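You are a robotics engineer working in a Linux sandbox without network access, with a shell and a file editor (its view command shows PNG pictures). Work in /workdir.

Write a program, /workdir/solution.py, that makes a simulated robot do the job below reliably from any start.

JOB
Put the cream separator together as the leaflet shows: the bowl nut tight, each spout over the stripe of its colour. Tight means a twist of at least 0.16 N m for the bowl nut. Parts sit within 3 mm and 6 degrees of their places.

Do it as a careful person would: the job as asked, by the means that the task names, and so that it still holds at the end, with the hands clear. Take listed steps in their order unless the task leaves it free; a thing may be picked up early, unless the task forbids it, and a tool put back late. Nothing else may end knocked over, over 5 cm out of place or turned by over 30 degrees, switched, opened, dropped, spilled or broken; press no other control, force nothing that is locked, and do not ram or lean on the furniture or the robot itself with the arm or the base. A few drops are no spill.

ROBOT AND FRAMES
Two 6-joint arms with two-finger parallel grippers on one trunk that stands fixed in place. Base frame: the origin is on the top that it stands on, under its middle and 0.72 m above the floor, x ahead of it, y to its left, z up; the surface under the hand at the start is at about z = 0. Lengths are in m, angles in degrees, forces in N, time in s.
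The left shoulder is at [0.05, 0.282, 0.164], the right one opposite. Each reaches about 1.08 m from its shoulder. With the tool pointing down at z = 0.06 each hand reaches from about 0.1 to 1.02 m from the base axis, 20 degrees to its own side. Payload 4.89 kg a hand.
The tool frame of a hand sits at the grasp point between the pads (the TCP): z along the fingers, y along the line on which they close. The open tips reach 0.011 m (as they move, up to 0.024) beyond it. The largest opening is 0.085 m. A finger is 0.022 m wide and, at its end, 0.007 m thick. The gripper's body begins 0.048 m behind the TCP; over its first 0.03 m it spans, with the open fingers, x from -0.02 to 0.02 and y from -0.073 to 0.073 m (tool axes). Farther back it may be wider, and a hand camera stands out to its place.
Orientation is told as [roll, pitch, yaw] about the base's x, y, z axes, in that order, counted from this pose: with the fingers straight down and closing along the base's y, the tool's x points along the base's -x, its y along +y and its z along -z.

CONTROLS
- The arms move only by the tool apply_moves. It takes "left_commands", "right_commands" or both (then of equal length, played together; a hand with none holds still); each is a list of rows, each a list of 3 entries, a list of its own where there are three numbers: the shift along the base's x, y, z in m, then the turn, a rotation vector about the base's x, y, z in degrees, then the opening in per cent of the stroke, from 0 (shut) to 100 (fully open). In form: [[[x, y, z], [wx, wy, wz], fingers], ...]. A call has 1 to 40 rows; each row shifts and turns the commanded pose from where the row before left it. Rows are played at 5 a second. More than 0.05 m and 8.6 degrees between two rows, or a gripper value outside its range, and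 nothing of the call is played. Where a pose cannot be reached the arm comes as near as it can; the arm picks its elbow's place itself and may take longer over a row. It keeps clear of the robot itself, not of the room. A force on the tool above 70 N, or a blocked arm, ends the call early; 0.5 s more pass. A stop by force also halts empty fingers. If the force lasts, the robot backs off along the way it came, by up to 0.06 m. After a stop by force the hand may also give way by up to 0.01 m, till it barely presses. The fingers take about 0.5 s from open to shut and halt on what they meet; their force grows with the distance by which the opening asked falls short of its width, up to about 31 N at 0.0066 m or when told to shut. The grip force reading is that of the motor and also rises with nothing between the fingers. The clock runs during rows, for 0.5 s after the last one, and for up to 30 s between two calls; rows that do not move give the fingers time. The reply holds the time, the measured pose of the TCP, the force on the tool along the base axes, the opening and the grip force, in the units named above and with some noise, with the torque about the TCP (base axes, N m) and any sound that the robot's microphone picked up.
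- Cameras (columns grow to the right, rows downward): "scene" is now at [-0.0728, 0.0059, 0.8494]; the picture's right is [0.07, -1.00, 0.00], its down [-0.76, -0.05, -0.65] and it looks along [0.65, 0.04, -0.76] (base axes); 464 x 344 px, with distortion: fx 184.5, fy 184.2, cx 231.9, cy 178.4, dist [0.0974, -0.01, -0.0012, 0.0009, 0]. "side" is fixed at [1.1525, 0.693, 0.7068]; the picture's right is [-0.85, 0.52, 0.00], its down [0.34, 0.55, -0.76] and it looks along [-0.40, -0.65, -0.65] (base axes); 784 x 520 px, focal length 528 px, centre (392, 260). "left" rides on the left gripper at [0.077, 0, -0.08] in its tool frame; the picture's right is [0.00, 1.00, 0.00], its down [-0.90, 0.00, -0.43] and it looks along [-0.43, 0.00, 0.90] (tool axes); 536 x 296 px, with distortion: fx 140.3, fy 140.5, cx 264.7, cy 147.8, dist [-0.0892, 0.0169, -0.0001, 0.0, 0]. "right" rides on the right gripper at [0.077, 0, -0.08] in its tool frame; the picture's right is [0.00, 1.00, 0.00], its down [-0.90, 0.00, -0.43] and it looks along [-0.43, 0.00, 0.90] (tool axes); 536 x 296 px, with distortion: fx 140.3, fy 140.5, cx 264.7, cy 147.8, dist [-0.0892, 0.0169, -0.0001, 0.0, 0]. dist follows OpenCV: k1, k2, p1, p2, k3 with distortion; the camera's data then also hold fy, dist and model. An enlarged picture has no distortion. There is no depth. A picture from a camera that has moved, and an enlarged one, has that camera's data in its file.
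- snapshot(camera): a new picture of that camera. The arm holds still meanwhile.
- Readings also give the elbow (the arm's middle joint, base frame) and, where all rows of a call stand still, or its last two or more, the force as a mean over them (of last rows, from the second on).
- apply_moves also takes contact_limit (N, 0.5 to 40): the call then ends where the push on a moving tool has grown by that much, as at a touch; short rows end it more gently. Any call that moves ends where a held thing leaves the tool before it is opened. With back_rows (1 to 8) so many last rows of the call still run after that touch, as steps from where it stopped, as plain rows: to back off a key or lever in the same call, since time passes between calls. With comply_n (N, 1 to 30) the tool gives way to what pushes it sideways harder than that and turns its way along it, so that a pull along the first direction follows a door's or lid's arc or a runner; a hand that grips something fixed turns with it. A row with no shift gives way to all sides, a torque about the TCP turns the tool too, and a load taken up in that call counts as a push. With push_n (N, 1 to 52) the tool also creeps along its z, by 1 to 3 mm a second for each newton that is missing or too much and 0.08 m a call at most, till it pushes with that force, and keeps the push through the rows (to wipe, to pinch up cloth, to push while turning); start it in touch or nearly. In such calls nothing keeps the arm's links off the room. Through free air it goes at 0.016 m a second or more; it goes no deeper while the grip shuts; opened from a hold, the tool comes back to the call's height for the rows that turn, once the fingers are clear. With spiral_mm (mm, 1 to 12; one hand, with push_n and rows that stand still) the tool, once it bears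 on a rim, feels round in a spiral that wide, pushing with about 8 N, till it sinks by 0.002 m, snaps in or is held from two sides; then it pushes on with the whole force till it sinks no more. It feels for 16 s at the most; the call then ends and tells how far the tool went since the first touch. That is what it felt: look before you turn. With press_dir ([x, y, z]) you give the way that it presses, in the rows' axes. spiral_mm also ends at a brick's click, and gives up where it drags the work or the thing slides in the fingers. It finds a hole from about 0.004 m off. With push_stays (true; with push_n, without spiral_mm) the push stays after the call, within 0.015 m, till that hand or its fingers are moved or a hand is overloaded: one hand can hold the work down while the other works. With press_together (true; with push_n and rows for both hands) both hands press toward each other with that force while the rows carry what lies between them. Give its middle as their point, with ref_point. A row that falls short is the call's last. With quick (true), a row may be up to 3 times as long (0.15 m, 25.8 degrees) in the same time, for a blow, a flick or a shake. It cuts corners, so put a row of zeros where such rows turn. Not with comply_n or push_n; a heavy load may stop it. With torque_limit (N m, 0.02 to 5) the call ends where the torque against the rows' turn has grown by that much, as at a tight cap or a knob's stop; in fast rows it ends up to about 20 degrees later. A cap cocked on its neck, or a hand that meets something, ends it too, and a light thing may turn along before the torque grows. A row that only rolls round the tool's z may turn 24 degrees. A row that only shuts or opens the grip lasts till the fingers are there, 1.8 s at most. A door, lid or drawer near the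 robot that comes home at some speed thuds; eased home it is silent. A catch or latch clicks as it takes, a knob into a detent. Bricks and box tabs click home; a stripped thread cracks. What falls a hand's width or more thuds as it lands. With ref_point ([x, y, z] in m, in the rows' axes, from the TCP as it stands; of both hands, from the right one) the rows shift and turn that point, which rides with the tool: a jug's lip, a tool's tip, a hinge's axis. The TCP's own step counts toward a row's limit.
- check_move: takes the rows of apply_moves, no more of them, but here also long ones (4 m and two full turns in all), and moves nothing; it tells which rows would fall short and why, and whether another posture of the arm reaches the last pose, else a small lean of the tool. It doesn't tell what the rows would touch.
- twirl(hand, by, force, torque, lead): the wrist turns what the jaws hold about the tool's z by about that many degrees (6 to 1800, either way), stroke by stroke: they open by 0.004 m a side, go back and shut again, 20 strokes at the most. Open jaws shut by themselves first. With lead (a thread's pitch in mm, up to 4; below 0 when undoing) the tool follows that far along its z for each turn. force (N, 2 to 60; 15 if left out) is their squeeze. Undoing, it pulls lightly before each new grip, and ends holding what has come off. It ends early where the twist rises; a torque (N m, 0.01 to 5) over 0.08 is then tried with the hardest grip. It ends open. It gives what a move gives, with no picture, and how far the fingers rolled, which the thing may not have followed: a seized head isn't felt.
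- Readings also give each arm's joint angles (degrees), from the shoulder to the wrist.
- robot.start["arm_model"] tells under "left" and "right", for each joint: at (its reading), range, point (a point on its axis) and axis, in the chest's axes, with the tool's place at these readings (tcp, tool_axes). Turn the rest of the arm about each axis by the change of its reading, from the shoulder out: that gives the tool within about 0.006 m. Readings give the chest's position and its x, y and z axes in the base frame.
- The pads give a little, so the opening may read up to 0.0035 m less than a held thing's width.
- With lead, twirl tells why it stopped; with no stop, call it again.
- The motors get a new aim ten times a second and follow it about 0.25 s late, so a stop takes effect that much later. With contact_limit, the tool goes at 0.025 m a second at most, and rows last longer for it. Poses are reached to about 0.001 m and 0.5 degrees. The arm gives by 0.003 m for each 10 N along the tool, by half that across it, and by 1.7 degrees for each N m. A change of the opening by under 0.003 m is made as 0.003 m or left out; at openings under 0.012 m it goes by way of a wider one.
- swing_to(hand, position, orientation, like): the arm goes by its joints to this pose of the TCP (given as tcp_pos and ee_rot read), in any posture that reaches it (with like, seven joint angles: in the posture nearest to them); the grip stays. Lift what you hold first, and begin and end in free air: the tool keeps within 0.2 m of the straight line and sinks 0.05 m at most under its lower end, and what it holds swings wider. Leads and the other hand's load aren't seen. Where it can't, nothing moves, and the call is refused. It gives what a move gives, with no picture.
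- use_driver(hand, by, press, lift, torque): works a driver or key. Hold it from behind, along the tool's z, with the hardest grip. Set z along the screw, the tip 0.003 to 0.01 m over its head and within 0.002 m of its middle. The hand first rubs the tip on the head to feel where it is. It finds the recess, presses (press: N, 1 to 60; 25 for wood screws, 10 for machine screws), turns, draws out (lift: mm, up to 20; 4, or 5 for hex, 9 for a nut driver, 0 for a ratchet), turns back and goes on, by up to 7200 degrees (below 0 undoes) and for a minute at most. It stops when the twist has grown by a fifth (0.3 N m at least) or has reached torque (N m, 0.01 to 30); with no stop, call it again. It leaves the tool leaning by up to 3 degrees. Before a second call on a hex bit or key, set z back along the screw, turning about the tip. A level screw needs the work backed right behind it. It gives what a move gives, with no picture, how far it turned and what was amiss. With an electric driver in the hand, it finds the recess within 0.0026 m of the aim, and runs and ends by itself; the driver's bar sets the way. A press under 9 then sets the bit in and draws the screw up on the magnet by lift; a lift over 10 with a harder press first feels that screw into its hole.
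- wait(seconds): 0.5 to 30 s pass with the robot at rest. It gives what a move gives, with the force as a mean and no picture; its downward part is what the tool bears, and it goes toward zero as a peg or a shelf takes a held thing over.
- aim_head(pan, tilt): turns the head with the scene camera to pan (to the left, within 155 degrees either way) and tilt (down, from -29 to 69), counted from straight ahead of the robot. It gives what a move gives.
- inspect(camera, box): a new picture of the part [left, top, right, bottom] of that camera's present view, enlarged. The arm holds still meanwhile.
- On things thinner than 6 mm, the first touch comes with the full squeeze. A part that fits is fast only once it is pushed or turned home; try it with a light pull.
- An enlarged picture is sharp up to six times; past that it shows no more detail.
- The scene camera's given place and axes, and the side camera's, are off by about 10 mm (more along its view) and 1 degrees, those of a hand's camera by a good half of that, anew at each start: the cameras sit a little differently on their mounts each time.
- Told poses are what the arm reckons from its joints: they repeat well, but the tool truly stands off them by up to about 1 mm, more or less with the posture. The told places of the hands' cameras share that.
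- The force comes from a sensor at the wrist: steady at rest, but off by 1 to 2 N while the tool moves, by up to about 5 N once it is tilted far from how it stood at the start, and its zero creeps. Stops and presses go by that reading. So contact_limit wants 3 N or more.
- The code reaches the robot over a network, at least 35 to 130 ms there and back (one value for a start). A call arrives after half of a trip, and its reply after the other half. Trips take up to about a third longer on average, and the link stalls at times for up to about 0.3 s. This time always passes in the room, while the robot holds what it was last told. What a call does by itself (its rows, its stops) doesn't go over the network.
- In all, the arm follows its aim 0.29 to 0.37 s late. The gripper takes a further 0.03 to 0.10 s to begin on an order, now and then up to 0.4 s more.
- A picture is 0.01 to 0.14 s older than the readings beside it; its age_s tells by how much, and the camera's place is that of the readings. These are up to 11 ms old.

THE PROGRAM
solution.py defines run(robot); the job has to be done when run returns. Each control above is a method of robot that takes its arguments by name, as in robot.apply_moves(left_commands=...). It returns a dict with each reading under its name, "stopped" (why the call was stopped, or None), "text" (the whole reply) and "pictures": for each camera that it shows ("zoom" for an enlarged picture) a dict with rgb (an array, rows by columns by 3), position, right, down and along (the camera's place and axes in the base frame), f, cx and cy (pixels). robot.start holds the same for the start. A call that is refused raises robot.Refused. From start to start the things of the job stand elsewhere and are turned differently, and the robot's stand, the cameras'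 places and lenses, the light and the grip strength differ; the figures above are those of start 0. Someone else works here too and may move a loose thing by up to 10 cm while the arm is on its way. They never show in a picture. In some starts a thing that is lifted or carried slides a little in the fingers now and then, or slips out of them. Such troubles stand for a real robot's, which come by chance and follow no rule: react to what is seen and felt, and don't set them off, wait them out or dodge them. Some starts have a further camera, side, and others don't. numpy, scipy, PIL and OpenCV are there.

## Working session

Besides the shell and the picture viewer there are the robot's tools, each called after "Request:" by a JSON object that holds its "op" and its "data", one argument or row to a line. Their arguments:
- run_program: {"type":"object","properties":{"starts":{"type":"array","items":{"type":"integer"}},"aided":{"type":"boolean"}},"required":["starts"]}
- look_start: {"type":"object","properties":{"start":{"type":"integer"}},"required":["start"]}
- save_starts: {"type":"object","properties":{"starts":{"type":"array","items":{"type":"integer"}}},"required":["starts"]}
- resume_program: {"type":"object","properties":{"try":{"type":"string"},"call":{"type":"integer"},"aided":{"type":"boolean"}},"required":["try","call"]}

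Start 0 reads:
time: 0.0
left_tcp_pos: [0.6198, 0.2447, 0.2837]
left_ee_rot: [0.0, 0.0, 0.0]
left_contact_force: [0.0, 0.0, 0.0]
left_moment: [0.0, 0.0, 0.0]
left_gripper_width: 0.0853
left_grasp_force: 0.1
left_joint angles: [4.2, 11.2, 0.0, 86.8, 98.0, 90.0, 4.2]
left_elbow: [0.142, 0.407, 0.5809]
right_tcp_pos: [0.5896, -0.2105, 0.2922]
right_ee_rot: [0.0, -0.1, 0.0]
right_contact_force: [0.0, 0.0, 0.0]
right_moment: [0.0, 0.0, 0.0]
right_gripper_width: 0.0853
right_grasp_force: 0.1
right_joint angles: [8.0, 8.7, 0.0, 88.6, 97.4, 90.0, 8.0]
right_elbow: [0.1231, -0.4039, 0.584]
chest position: [0.0002, -0.0001, 0.1639]
chest axes: [[1.0, 0.0, 0.0], [0.0, 1.0, 0.0], [0.0, 0.0, 1.0]]
head pan, tilt: [3.9, 49.4]
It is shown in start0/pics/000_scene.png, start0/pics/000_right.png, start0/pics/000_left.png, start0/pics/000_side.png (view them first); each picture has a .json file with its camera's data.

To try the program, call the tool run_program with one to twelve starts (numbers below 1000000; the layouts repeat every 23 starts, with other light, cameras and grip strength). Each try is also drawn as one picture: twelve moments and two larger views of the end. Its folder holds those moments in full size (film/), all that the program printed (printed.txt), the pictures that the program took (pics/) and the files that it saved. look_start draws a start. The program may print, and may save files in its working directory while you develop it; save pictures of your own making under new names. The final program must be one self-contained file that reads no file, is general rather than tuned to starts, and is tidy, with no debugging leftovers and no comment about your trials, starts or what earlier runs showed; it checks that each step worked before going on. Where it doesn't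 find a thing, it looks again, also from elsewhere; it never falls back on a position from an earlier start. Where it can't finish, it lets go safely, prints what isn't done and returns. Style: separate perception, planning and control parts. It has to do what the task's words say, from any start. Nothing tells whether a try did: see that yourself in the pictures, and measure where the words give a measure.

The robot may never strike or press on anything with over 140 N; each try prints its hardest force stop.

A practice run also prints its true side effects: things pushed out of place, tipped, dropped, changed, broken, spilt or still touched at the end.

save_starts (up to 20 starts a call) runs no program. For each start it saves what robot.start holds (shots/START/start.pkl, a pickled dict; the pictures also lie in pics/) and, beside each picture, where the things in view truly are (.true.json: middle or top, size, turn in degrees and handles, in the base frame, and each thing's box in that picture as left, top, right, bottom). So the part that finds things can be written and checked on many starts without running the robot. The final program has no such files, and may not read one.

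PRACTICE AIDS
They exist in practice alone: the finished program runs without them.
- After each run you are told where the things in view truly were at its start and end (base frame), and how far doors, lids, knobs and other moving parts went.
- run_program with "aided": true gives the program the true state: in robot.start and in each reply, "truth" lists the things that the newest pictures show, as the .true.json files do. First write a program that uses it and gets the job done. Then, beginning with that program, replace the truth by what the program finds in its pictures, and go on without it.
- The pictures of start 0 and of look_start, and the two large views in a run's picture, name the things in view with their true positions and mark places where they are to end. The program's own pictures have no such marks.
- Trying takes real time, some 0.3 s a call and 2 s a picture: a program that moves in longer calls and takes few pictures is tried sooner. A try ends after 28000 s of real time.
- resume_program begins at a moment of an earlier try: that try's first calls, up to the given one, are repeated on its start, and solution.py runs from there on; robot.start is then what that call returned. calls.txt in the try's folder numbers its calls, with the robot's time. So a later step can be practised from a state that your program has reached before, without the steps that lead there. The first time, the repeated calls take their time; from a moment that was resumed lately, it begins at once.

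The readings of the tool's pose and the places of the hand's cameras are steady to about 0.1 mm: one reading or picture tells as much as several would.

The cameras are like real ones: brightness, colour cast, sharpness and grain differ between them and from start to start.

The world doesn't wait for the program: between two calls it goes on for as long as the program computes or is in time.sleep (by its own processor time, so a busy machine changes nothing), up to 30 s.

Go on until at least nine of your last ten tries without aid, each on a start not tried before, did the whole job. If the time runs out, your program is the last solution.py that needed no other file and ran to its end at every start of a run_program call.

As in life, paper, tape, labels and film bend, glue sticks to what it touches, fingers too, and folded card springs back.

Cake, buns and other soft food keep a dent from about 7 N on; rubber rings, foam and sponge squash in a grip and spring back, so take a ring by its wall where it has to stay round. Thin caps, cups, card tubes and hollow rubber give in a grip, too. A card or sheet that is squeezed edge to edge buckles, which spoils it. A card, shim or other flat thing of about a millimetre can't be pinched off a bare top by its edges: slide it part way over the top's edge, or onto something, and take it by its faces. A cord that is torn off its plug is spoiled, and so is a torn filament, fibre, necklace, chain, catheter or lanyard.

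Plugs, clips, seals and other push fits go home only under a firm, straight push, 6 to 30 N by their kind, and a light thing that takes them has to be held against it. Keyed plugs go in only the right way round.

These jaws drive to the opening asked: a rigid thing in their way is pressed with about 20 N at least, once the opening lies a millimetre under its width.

```bash
cd /workdir; ls -laR . | head -60; nproc; free -g; python3 -c "import cv2,numpy,scipy,sys;print(cv2.__version__,numpy.__version__,scipy.__version__,sys.version)"; pip list 2>/dev/null | head -60
```

```text
.:
total 16
drwxr-xr-x  4 agent agent 4096 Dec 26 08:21 .
drwxr-xr-x 22 root  root  4096 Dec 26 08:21 ..
drwxr-xr-x  2 agent agent 4096 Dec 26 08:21 pics
drwxr-xr-x  3 agent agent 4096 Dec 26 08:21 start0

./pics:
total 8
drwxr-xr-x 2 agent agent 4096 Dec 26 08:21 .
drwxr-xr-x 4 agent agent 4096 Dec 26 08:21 ..

./start0:
total 12
drwxr-xr-x 3 agent agent 4096 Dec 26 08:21 .
drwxr-xr-x 4 agent agent 4096 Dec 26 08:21 ..
drwxr-xr-x 2 agent agent 4096 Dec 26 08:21 pics

./start0/pics:
total 1324
drwxr-xr-x 2 agent agent   4096 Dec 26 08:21 .
drwxr-xr-x 3 agent agent   4096 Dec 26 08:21 ..
-rw-r--r-- 1 agent agent    266 Jan  1  1970 000_left.json
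-rw-r--r-- 1 agent agent 226138 Jan  1  1970 000_left.png
-rw-r--r-- 1 agent agent    272 Jan  1  1970 000_right.json
-rw-r--r-- 1 agent agent 237238 Jan  1  1970 000_right.png
-rw-r--r-- 1 agent agent    276 Jan  1  1970 000_scene.json
-rw-r--r-- 1 agent agent 246333 Jan  1  1970 000_scene.png
-rw-r--r-- 1 agent agent    194 Jan  1  1970 000_side.json
-rw-r--r-- 1 agent agent 610795 Jan  1  1970 000_side.png
2
               total        used        free      shared  buff/cache   available
Mem:               3           0           3           0           0           3
Swap:              0           0           0
4.12.0 2.3.5 1.16.1 3.13.15 (main, Aug  5 2026, 12:25:43) [GCC 15.3.0]
```

View /workdir/start0/pics/000_scene.png

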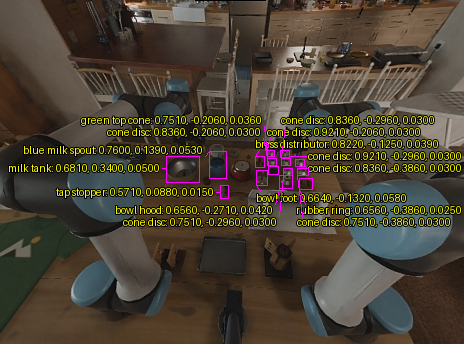

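View /workdir/start0/pics/000_side.png

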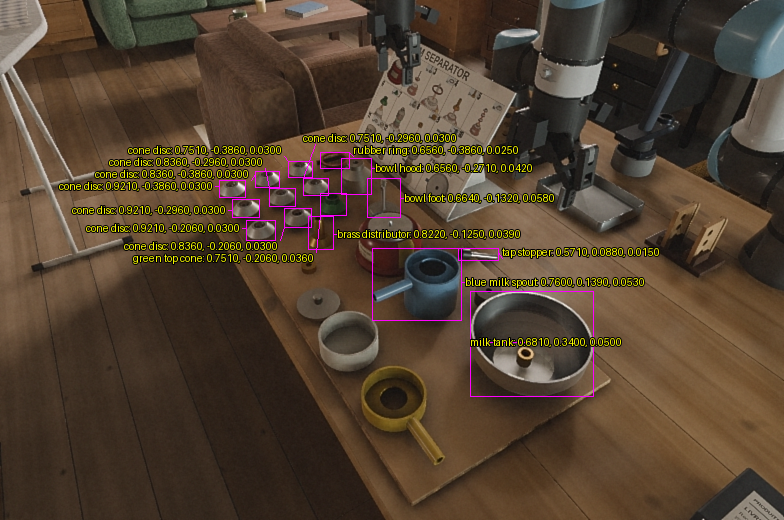

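View /workdir/start0/pics/000_left.png

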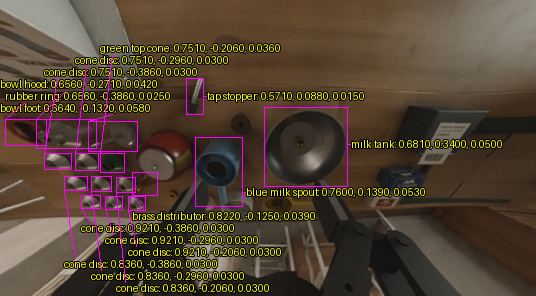

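View /workdir/start0/pics/000_right.png

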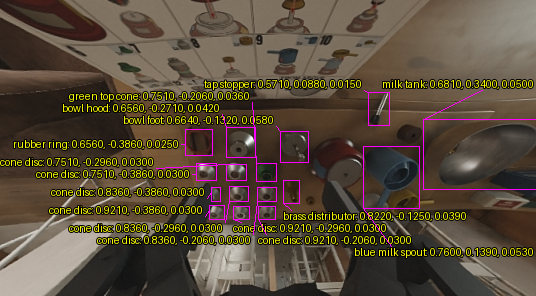

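Request:
{"op": "save_starts", "data": {
  "starts": [0,1,2,3,4,5,6,7,8,9,10,11,12,13,14,15,16,17,18,19]
}}

```text
shots/0: start.pkl, pics/000_scene.true.json, pics/000_right.true.json, pics/000_left.true.json, pics/000_side.true.json
shots/1: start.pkl, pics/000_scene.true.json, pics/000_right.true.json, pics/000_left.true.json, pics/000_side.true.json
shots/2: start.pkl, pics/000_scene.true.json, pics/000_right.true.json, pics/000_left.true.json, pics/000_side.true.json
shots/3: start.pkl, pics/000_scene.true.json, pics/000_right.true.json, pics/000_left.true.json, pics/000_side.true.json
shots/4: start.pkl, pics/000_scene.true.json, pics/000_right.true.json, pics/000_left.true.json, pics/000_side.true.json
shots/5: start.pkl, pics/000_scene.true.json, pics/000_right.true.json, pics/000_left.true.json, pics/000_side.true.json
start 6: the simulator could not run this start; take another
shots/7: start.pkl, pics/000_scene.true.json, pics/000_right.true.json, pics/000_left.true.json, pics/000_side.true.json
shots/8: start.pkl, pics/000_scene.true.json, pics/000_right.true.json, pics/000_left.true.json, pics/000_side.true.json
shots/9: start.pkl, pics/000_scene.true.json, pics/000_right.true.json, pics/000_left.true.json, pics/000_side.true.json
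shots/10: start.pkl, pics/000_scene.true.json, pics/000_right.true.json, pics/000_left.true.json, pics/000_side.true.json
shots/11: start.pkl, pics/000_scene.true.json, pics/000_right.true.json, pics/000_left.true.json, pics/000_side.true.json
shots/12: start.pkl, pics/000_scene.true.json, pics/000_right.true.json, pics/000_left.true.json, pics/000_side.true.json
shots/13: start.pkl, pics/000_scene.true.json, pics/000_right.true.json, pics/000_left.true.json, pics/000_side.true.json
shots/14: start.pkl, pics/000_scene.true.json, pics/000_right.true.json, pics/000_left.true.json, pics/000_side.true.json
shots/15: start.pkl, pics/000_scene.true.json, pics/000_right.true.json, pics/000_left.true.json, pics/000_side.true.json
shots/16: start.pkl, pics/000_scene.true.json, pics/000_right.true.json, pics/000_left.true.json, pics/000_side.true.json
shots/17: start.pkl, pics/000_scene.true.json, pics/000_right.true.json, pics/000_left.true.json, pics/000_side.true.json
shots/18: start.pkl, pics/000_scene.true.json, pics/000_right.true.json, pics/000_left.true.json, pics/000_side.true.json
shots/19: start.pkl, pics/000_scene.true.json, pics/000_right.true.json, pics/000_left.true.json, pics/000_side.true.json
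```

```bash
cd /workdir; cat start0/pics/*.json; ls -R shots | head -40; ls pics | head
```

```text
{"position": [0.5425, 0.2444, 0.3635], "right": [0.0008, 1.0, 0.0], "down": [0.902, -0.0007, 0.4318], "along": [0.4318, -0.0003, -0.902], "f": 140.3, "cx": 264.7, "cy": 147.8, "fy": 140.5, "dist": [-0.0892, 0.0169, -0.0001, 0.0, 0], "model": "radial", "age_s": 0.03}{"position": [0.5121, -0.2106, 0.3718], "right": [0.0014, 1.0, -0.0008], "down": [0.9013, -0.001, 0.4332], "along": [0.4332, -0.0013, -0.9013], "f": 140.3, "cx": 264.7, "cy": 147.8, "fy": 140.5, "dist": [-0.0892, 0.0169, -0.0001, 0.0, 0], "model": "radial", "age_s": 0.05}{"position": [-0.0728, 0.0059, 0.8494], "right": [0.0675, -0.9977, 0.0], "down": [-0.7577, -0.0513, -0.6506], "along": [0.6491, 0.0439, -0.7594], "f": 184.5, "cx": 231.9, "cy": 178.4, "fy": 184.2, "dist": [0.0974, -0.01, -0.0012, 0.0009, 0], "model": "radial", "age_s": 0.048}{"position": [1.1525, 0.693, 0.7068], "right": [-0.8525, 0.5227, 0.0], "down": [0.34, 0.5545, -0.7595], "along": [-0.397, -0.6475, -0.6505], "f": 527.5, "cx": 392.0, "cy": 260.0, "age_s": 0.027}shots:
0
1
10
11
12
13
14
15
16
17
18
19
2
3
4
5
7
8
9

shots/0:
pics
start.pkl

shots/0/pics:
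000_left.json
000_left.png
000_left.true.json
000_right.json
000_right.png
000_right.true.json
000_scene.json
000_scene.png
000_scene.true.json
000_side.json
000_side.png
000_side.true.json

shots/1:
```

```bash
cd /workdir; cat shots/0/pics/000_side.true.json; echo; python3 -c "
import pickle
d=pickle.load(open('shots/0/start.pkl','rb'))
for k,v in d.items():
    if k=='pictures':
        for c,p in v.items(): print(c,{kk:(vv if kk!='rgb' else vv.shape) for kk,vv in p.items()})
    else: print(k,repr(v))
"
```

```text
{"time_s": 0.0, "things": [{"name": "bowl foot", "centre": [0.664, -0.132, 0.058], "size": [0.072, 0.072, 0.096], "yaw": -93.0, "tilt": 0, "foot_top_z": [0.01, 0.106], "box": [367, 178, 400, 217]}, {"name": "brass distributor", "centre": [0.822, -0.125, 0.039], "size": [0.052, 0.052, 0.058], "yaw": -15.0, "tilt": 0, "foot_top_z": [0.01, 0.068], "box": [308, 216, 333, 249]}, {"name": "cone disc", "centre": [0.921, -0.386, 0.03], "size": [0.058, 0.058, 0.016], "yaw": 90.0, "tilt": 0, "foot_top_z": [0.022, 0.038], "box": [219, 180, 245, 197]}, {"name": "cone disc", "centre": [0.921, -0.296, 0.03], "size": [0.058, 0.058, 0.016], "yaw": 90.0, "tilt": 0, "foot_top_z": [0.022, 0.038], "box": [232, 199, 259, 217]}, {"name": "rubber ring", "centre": [0.656, -0.386, 0.025], "size": [0.071, 0.071, 0.005], "yaw": 90.0, "tilt": 0, "foot_top_z": [0.022, 0.027], "box": [320, 152, 349, 168]}, {"name": "cone disc", "centre": [0.921, -0.206, 0.03], "size": [0.058, 0.058, 0.016], "yaw": 90.0, "tilt": 0, "foot_top_z": [0.022, 0.038], "box": [246, 220, 275, 240]}, {"name": "cone disc", "centre": [0.836, -0.386, 0.03], "size": [0.058, 0.058, 0.016], "yaw": 90.0, "tilt": 0, "foot_top_z": [0.022, 0.038], "box": [255, 171, 279, 187]}, {"name": "cone disc", "centre": [0.836, -0.296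, 0.03], "size": [0.058, 0.058, 0.016], "yaw": 90.0, "tilt": 0, "foot_top_z": [0.022, 0.038], "box": [269, 188, 295, 206]}, {"name": "bowl hood", "centre": [0.656, -0.271, 0.042], "size": [0.071, 0.071, 0.064], "yaw": 90.0, "tilt": 0, "foot_top_z": [0.01, 0.074], "box": [341, 158, 371, 194]}, {"name": "cone disc", "centre": [0.836, -0.206, 0.03], "size": [0.058, 0.058, 0.016], "yaw": 90.0, "tilt": 0, "foot_top_z": [0.022, 0.038], "box": [284, 208, 311, 227]}, {"name": "cone disc", "centre": [0.751, -0.386, 0.03], "size": [0.058, 0.058, 0.016], "yaw": 90.0, "tilt": 0, "foot_top_z": [0.022, 0.038], "box": [288, 161, 312, 177]}, {"name": "cone disc", "centre": [0.751, -0.296, 0.03], "size": [0.058, 0.058, 0.016], "yaw": 90.0, "tilt": 0, "foot_top_z": [0.022, 0.038], "box": [303, 178, 328, 195]}, {"name": "milk tank", "centre": [0.681, 0.34, 0.05], "size": [0.184, 0.184, 0.08], "yaw": 68.0, "tilt": 0, "foot_top_z": [0.01, 0.09], "box": [470, 291, 593, 396]}, {"name": "green top cone", "centre": [0.751, -0.206, 0.036], "size": [0.058, 0.058, 0.027], "yaw": 90.0, "tilt": 0, "foot_top_z": [0.022, 0.049], "box": [320, 193, 346, 215]}, {"name": "blue milk spout", "centre": [0.76, 0.139, 0.053], "size": [0.166, 0.097, 0.086], "yaw": 0.0, "tilt": 0, "foot_top_z": [0.01, 0.096], "box": [372, 248, 461, 320]}, {"name": "tap stopper", "centre": [0.571, 0.088, 0.015], "size": [0.022, 0.022, 0.083], "yaw": 72.0, "tilt": 75, "foot_top_z": [-0.009, 0.038], "box": [458, 248, 498, 260]}]}
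stopped None
text 'time: 0.0\nleft_tcp_pos: [0.6198, 0.2447, 0.2837]\nleft_ee_rot: [0.0, 0.0, 0.0]\nleft_contact_force: [0.0, 0.0, 0.0]\nleft_moment: [0.0, 0.0, 0.0]\nleft_gripper_width: 0.0853\nleft_grasp_force: 0.1\nleft_joint angles: [4.2, 11.2, 0.0, 86.8, 98.0, 90.0, 4.2]\nleft_elbow: [0.142, 0.407, 0.5809]\nright_tcp_pos: [0.5896, -0.2105, 0.2922]\nright_ee_rot: [0.0, -0.1, 0.0]\nright_contact_force: [0.0, 0.0, 0.0]\nright_moment: [0.0, 0.0, 0.0]\nright_gripper_width: 0.0853\nright_grasp_force: 0.1\nright_joint angles: [8.0, 8.7, 0.0, 88.6, 97.4, 90.0, 8.0]\nright_elbow: [0.1231, -0.4039, 0.584]\nchest position: [0.0002, -0.0001, 0.1639]\nchest axes: [[1.0, 0.0, 0.0], [0.0, 1.0, 0.0], [0.0, 0.0, 1.0]]\nhead pan, tilt: [3.9, 49.4]'
time 0.0
left_tcp_pos [0.6198, 0.2447, 0.2837]
left_ee_rot [0.0, 0.0, 0.0]
left_contact_force [0.0, 0.0, 0.0]
left_moment [0.0, 0.0, 0.0]
left_gripper_width 0.0853
left_grasp_force 0.1
left_joint angles [4.2, 11.2, 0.0, 86.8, 98.0, 90.0, 4.2]
left_elbow [0.142, 0.407, 0.5809]
right_tcp_pos [0.5896, -0.2105, 0.2922]
right_ee_rot [0.0, -0.1, 0.0]
right_contact_force [0.0, 0.0, 0.0]
right_moment [0.0, 0.0, 0.0]
right_gripper_width 0.0853
right_grasp_force 0.1
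right_joint angles [8.0, 8.7, 0.0, 88.6, 97.4, 90.0, 8.0]
right_elbow [0.1231, -0.4039, 0.584]
chest position [0.0002, -0.0001, 0.1639]
chest axes [[1.0, 0.0, 0.0], [0.0, 1.0, 0.0], [0.0, 0.0, 1.0]]
head pan, tilt [3.9, 49.4]
scene {'position': array([-0.0728,  0.0059,  0.8494]), 'right': array([ 0.0675, -0.9977,  0.    ]), 'down': array([-0.7577, -0.0513, -0.6506]), 'along': array([ 0.6491,  0.0439, -0.7594]), 'f': 184.5, 'cx': 231.9, 'cy': 178.4, 'fy': 184.2, 'dist': array([ 0.0974, -0.01  , -0.0012,  0.0009,  0.    ]), 'model': 'radial', 'age_s': 0.048, 'rgb': (344, 464, 3)}
right {'position': array([ 0.5121, -0.2106,  0.3718]), 'right': array([ 1.4e-03,  1.0e+00, -8.0e-04]), 'down': array([ 0.9013, -0.001 ,  0.4332]), 'along': array([ 0.4332, -0.0013, -0.9013]), 'f': 140.3, 'cx': 264.7, 'cy': 147.8, 'fy': 140.5, 'dist': array([-0.0892,  0.0169, -0.0001,  0.    ,  0.    ]), 'model': 'radial', 'age_s': 0.05, 'rgb': (296, 536, 3)}
left {'position': array([0.5425, 0.2444, 0.3635]), 'right': array([8.e-04, 1.e+00, 0.e+00]), 'down': array([ 9.020e-01, -7.000e-04,  4.318e-01]), 'along': array([ 4.318e-01, -3.000e-04, -9.020e-01]), 'f': 140.3, 'cx': 264.7, 'cy': 147.8, 'fy': 140.5, 'dist': array([-0.0892,  0.0169, -0.0001,  0.    ,  0.    ]), 'model': 'radial', 'age_s': 0.03, 'rgb': (296, 536, 3)}
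side {'position': array([1.1525, 0.693 , 0.7068]), 'right': array([-0.8525,  0.5227,  0.    ]), 'down': array([ 0.34  ,  0.5545, -0.7595]), 'along': array([-0.397 , -0.6475, -0.6505]), 'f': 527.5, 'cx': 392.0, 'cy': 260.0, 'age_s': 0.027, 'rgb': (520, 784, 3)}
arm_model {'left': {'at': [4.19, 11.24, 0.0, 86.83, 98.05, 90.01, 4.22], 'range': [[-170.0, 170.0], [-95.0, 112.0], [0.0, 0.0], [2.0, 164.0], [-66.0, 273.0], [-170.0, 170.0], [-175.0, 175.0]], 'point': [[0.06, 0.42, 0.0], [0.0499, 0.2824, 0.0], [0.0499, 0.2824, 0.0], [0.1421, 0.407, 0.4169], [0.5292, 0.3786, 0.3618], [0.5199, 0.2519, 0.3618], [0.6196, 0.2446, 0.2618]], 'axis': [[0.0, 0.0, -1.0], [0.0731, 0.9973, 0.0], [0.0, 0.0, 0.0], [0.0731, 0.9973, 0.0], [-0.0731, -0.9973, 0.0], [0.9973, -0.0731, -0.0004], [0.0004, -0.0001, 1.0]], 'slides': [False, False, False, False, False, False, False], 'tcp': [0.6196, 0.2446, 0.1197], 'tool_axes': [[-1.0, -0.0005, 0.0004], [-0.0005, 1.0, 0.0001], [-0.0004, 0.0001, -1.0]]}, 'right': {'at': [7.99, 8.75, 0.0, 88.57, 97.38, 90.04, 8.01], 'range': [[-170.0, 170.0], [-95.0, 112.0], [0.0, 0.0], [2.0, 164.0], [-66.0, 273.0], [-170.0, 170.0], [-175.0, 175.0]], 'point': [[0.06, -0.42, 0.0], [0.0408, -0.2833, 0.0], [0.0408, -0.2833, 0.0], [0.123, -0.4041, 0.4201], [0.5081, -0.35, 0.3702], [0.4904, -0.2242, 0.3702], [0.5896, -0.2104, 0.2703]], 'axis': [[0.0, 0.0, 1.0], [-0.1391, 0.9903, 0.0], [0.0, 0.0, 0.0], [-0.1391, 0.9903, 0.0], [0.1391, -0.9903, 0.0], [-0.9903, -0.1391, -0.0011], [0.0012, -0.0005, -1.0]], 'slides': [False, False, False, False, False, False, False], 'tcp': [0.5897, -0.2104, 0.1282], 'tool_axes': [[-1.0, 0.0003, -0.0012], [0.0003, 1.0, -0.0005], [0.0012, -0.0005, -1.0]]}}
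```

View /workdir/shots/0/pics/000_side.png

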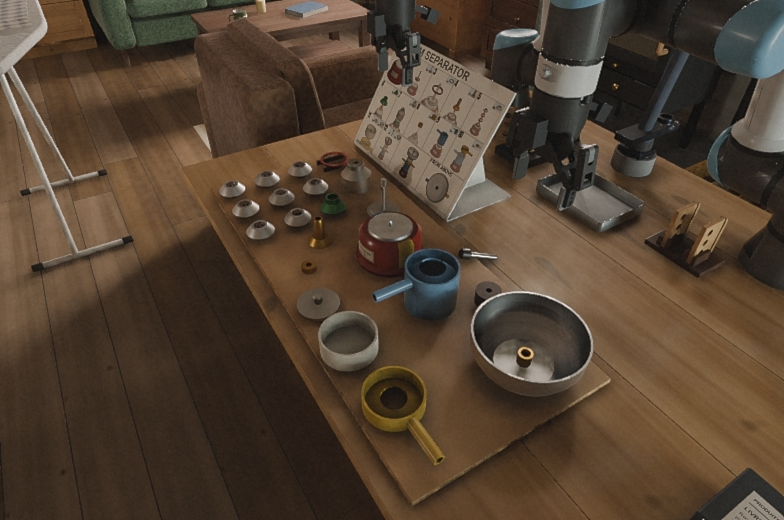

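```bash
cd /workdir; mkdir -p tmp; python3 -c "
import cv2,numpy as np,glob,os
ims=[]
for s in [1,2,3,4,5,7]:
    im=cv2.imread(f'shots/{s}/pics/000_side.png'); cv2.putText(im,str(s),(10,30),0,1,(0,255,255),2); ims.append(im)
cv2.imwrite('tmp/a.png',np.vstack([np.hstack(ims[i:i+2]) for i in (0,2,4)]))
"
cat > solution.py <<'E'
def run(robot):
    r=robot.inspect(camera='side',box=[350,35,520,225])
    print(r['text'])
    r=robot.inspect(camera='side',box=[360,50,460,140])
    r=robot.inspect(camera='side',box=[420,70,520,160])
    r=robot.inspect(camera='side',box=[350,100,450,190])
    r=robot.inspect(camera='side',box=[400,130,500,220])
    r=robot.inspect(camera='side',box=[290,140,430,280])
    r=robot.inspect(camera='side',box=[210,150,350,250])
    r=robot.inspect(camera='side',box=[280,230,480,400])
    r=robot.inspect(camera='side',box=[440,230,620,400])
    print({k:(v if k!='rgb' else v.shape) for k,v in r['pictures']['zoom'].items()})
    print(r.keys())
E
```

```text
(no output)
```

View /workdir/tmp/a.png

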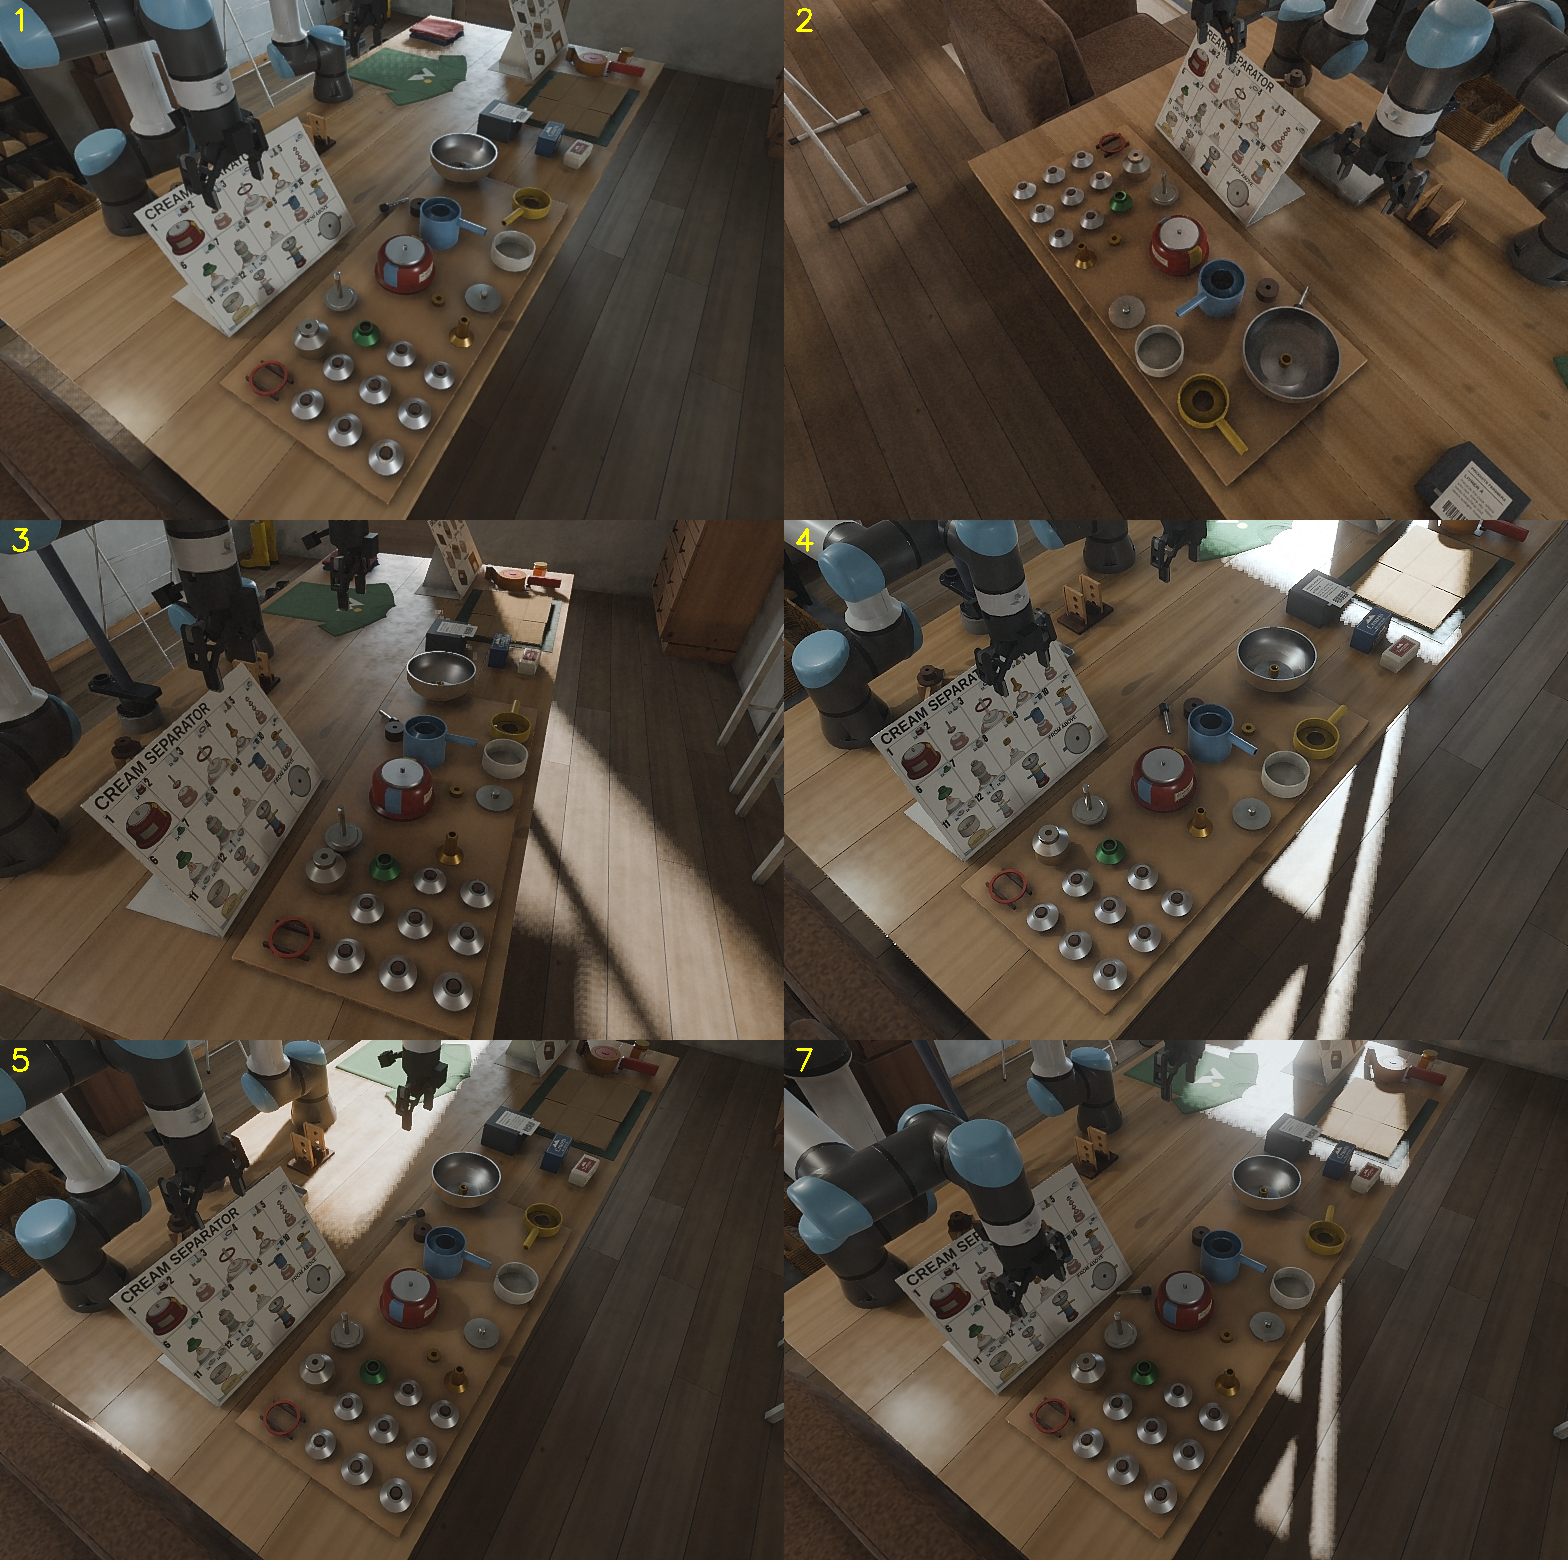

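Request:
{"op": "run_program", "data": {
  "starts": [0],
  "aided": true
}}

```text
start 0: the program ran to its end; ended at 1 s after 9 calls; force stops 0; side effects: none; picture: runs/002_start0/film.png
truly, at the start (base frame, m): bowl foot middle [0.664, -0.132, 0.058], turned -93.0 degrees; brass distributor middle [0.822, -0.125, 0.039], turned -15.0 degrees; cone disc middle [0.921, -0.386, 0.03], turned 90.0 degrees; cone disc middle [0.921, -0.296, 0.03], turned 90.0 degrees; rubber ring middle [0.656, -0.386, 0.025], turned 90.0 degrees; cone disc middle [0.921, -0.206, 0.03], turned 90.0 degrees; cone disc middle [0.836, -0.386, 0.03], turned 90.0 degrees; cone disc middle [0.836, -0.296, 0.03], turned 90.0 degrees; bowl hood middle [0.656, -0.271, 0.042], turned 90.0 degrees; cone disc middle [0.836, -0.206, 0.03], turned 90.0 degrees; cone disc middle [0.751, -0.386, 0.03], turned 90.0 degrees; cone disc middle [0.751, -0.296, 0.03], turned 90.0 degrees; milk tank middle [0.681, 0.34, 0.05], turned 68.0 degrees; green top cone middle [0.751, -0.206, 0.036], turned 90.0 degrees; blue milk spout middle [0.76, 0.139, 0.053], turned 0.0 degrees; tap stopper middle [0.571, 0.088, 0.015], turned 72.0 degrees
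truly, at the end (base frame, m): bowl foot middle [0.664, -0.132, 0.058], turned -93.0 degrees; brass distributor middle [0.822, -0.125, 0.039], turned -15.0 degrees; cone disc middle [0.921, -0.386, 0.03], turned 90.0 degrees; cone disc middle [0.921, -0.296, 0.03], turned 90.0 degrees; rubber ring middle [0.656, -0.386, 0.025], turned 90.0 degrees; cone disc middle [0.921, -0.206, 0.03], turned 90.0 degrees; cone disc middle [0.836, -0.386, 0.03], turned 90.0 degrees; cone disc middle [0.836, -0.296, 0.03], turned 90.0 degrees; bowl hood middle [0.656, -0.271, 0.042], turned 90.0 degrees; cone disc middle [0.836, -0.206, 0.03], turned 90.0 degrees; cone disc middle [0.751, -0.386, 0.03], turned 90.0 degrees; cone disc middle [0.751, -0.296, 0.03], turned 90.0 degrees; milk tank middle [0.681, 0.34, 0.05], turned 68.0 degrees; green top cone middle [0.751, -0.206, 0.036], turned 90.0 degrees; blue milk spout middle [0.76, 0.139, 0.053], turned 0.0 degrees; tap stopper middle [0.571, 0.088, 0.015], turned 72.0 degrees
2.74 times; it has an f, cx and cy of its own
{'position': array([1.1525, 0.693 , 0.7068]), 'right': array([-0.8525,  0.5227,  0.    ]), 'down': array([ 0.34  ,  0.5545, -0.7595]), 'along': array([-0.397 , -0.6475, -0.6505]), 'f': 1613.4, 'cx': -30.1, 'cy': 91.8, 'age_s': 0.043, 'rgb': (520, 784, 3)}
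dict_keys(['stopped', 'text', '3.06 times; it has an f, cx and cy of its own', 'truth', 'pictures'])
```

```bash
cd /workdir; ls -R runs | head -70; cat runs/002_start0/calls.txt; cat runs/002_start0/printed.txt
```

```text
runs:
002_start0

runs/002_start0:
calls.txt
film
film.png
pics
printed.txt
solution.py

runs/002_start0/film:
00_0s.png
01_0s.png
02_0s.png
03_0s.png
04_0s.png
05_0s.png
06_1s.png
07_1s.png
08_1s.png
09_1s.png
10_1s.png
11_1s.png

runs/002_start0/pics:
000_left.json
000_left.png
000_right.json
000_right.png
000_scene.json
000_scene.png
000_side.json
000_side.png
001_zoom.json
001_zoom.png
002_zoom.json
002_zoom.png
003_zoom.json
003_zoom.png
004_zoom.json
004_zoom.png
005_zoom.json
005_zoom.png
006_zoom.json
006_zoom.png
007_zoom.json
007_zoom.png
008_zoom.json
008_zoom.png
009_zoom.json
009_zoom.png
1 0.1 s inspect
2 0.2 s inspect
3 0.3 s inspect
4 0.4 s inspect
5 0.5 s inspect
6 0.6 s inspect
7 0.7 s inspect
8 0.8 s inspect
9 0.9 s inspect
2.74 times; it has an f, cx and cy of its own
{'position': array([1.1525, 0.693 , 0.7068]), 'right': array([-0.8525,  0.5227,  0.    ]), 'down': array([ 0.34  ,  0.5545, -0.7595]), 'along': array([-0.397 , -0.6475, -0.6505]), 'f': 1613.4, 'cx': -30.1, 'cy': 91.8, 'age_s': 0.043, 'rgb': (520, 784, 3)}
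dict_keys(['stopped', 'text', '3.06 times; it has an f, cx and cy of its own', 'truth', 'pictures'])
```

View /workdir/runs/002_start0/pics/001_zoom.png

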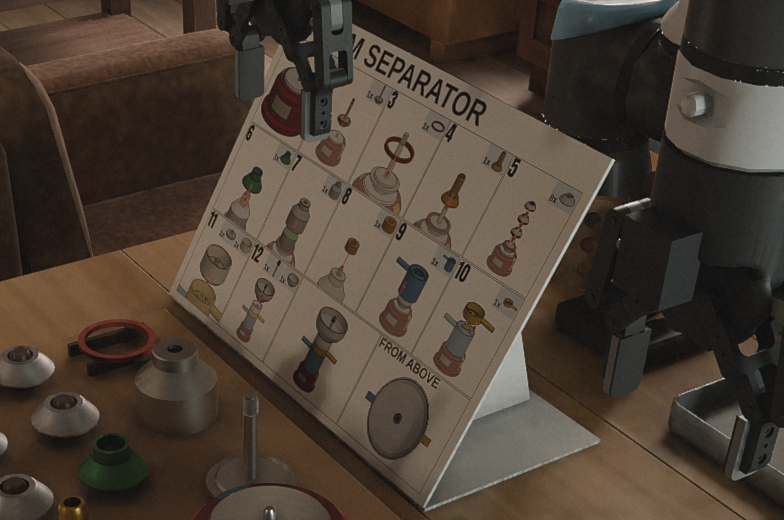

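```bash
cd /workdir; cat > m.py <<'E'
import sys,cv2,numpy as np
# m.py out cols scale files...
out,cols,sc=sys.argv[1],int(sys.argv[2]),float(sys.argv[3])
ims=[]
for f in sys.argv[4:]:
    im=cv2.imread(f)
    if im is None: print('missing',f); continue
    im=cv2.resize(im,None,fx=sc,fy=sc,interpolation=cv2.INTER_CUBIC if sc>1 else cv2.INTER_AREA)
    cv2.putText(im,'/'.join(f.split('/')[-3:]).replace('/pics',''),(4,14),0,0.45,(0,255,255),1); ims.append(im)
H=max(i.shape[0] for i in ims);W=max(i.shape[1] for i in ims)
rows=(len(ims)+cols-1)//cols
o=np.zeros((rows*H,cols*W,3),np.uint8)
for k,i in enumerate(ims):
    r,c=divmod(k,cols);o[r*H:r*H+i.shape[0],c*W:c*W+i.shape[1]]=i
cv2.imwrite(out,o)
E
python3 m.py tmp/a.png 2 1 runs/002_start0/pics/00[2-5]_zoom.png;python3 m.py tmp/b.png 2 1 runs/002_start0/pics/00[6-9]_zoom.png
```

```text
(no output)
```

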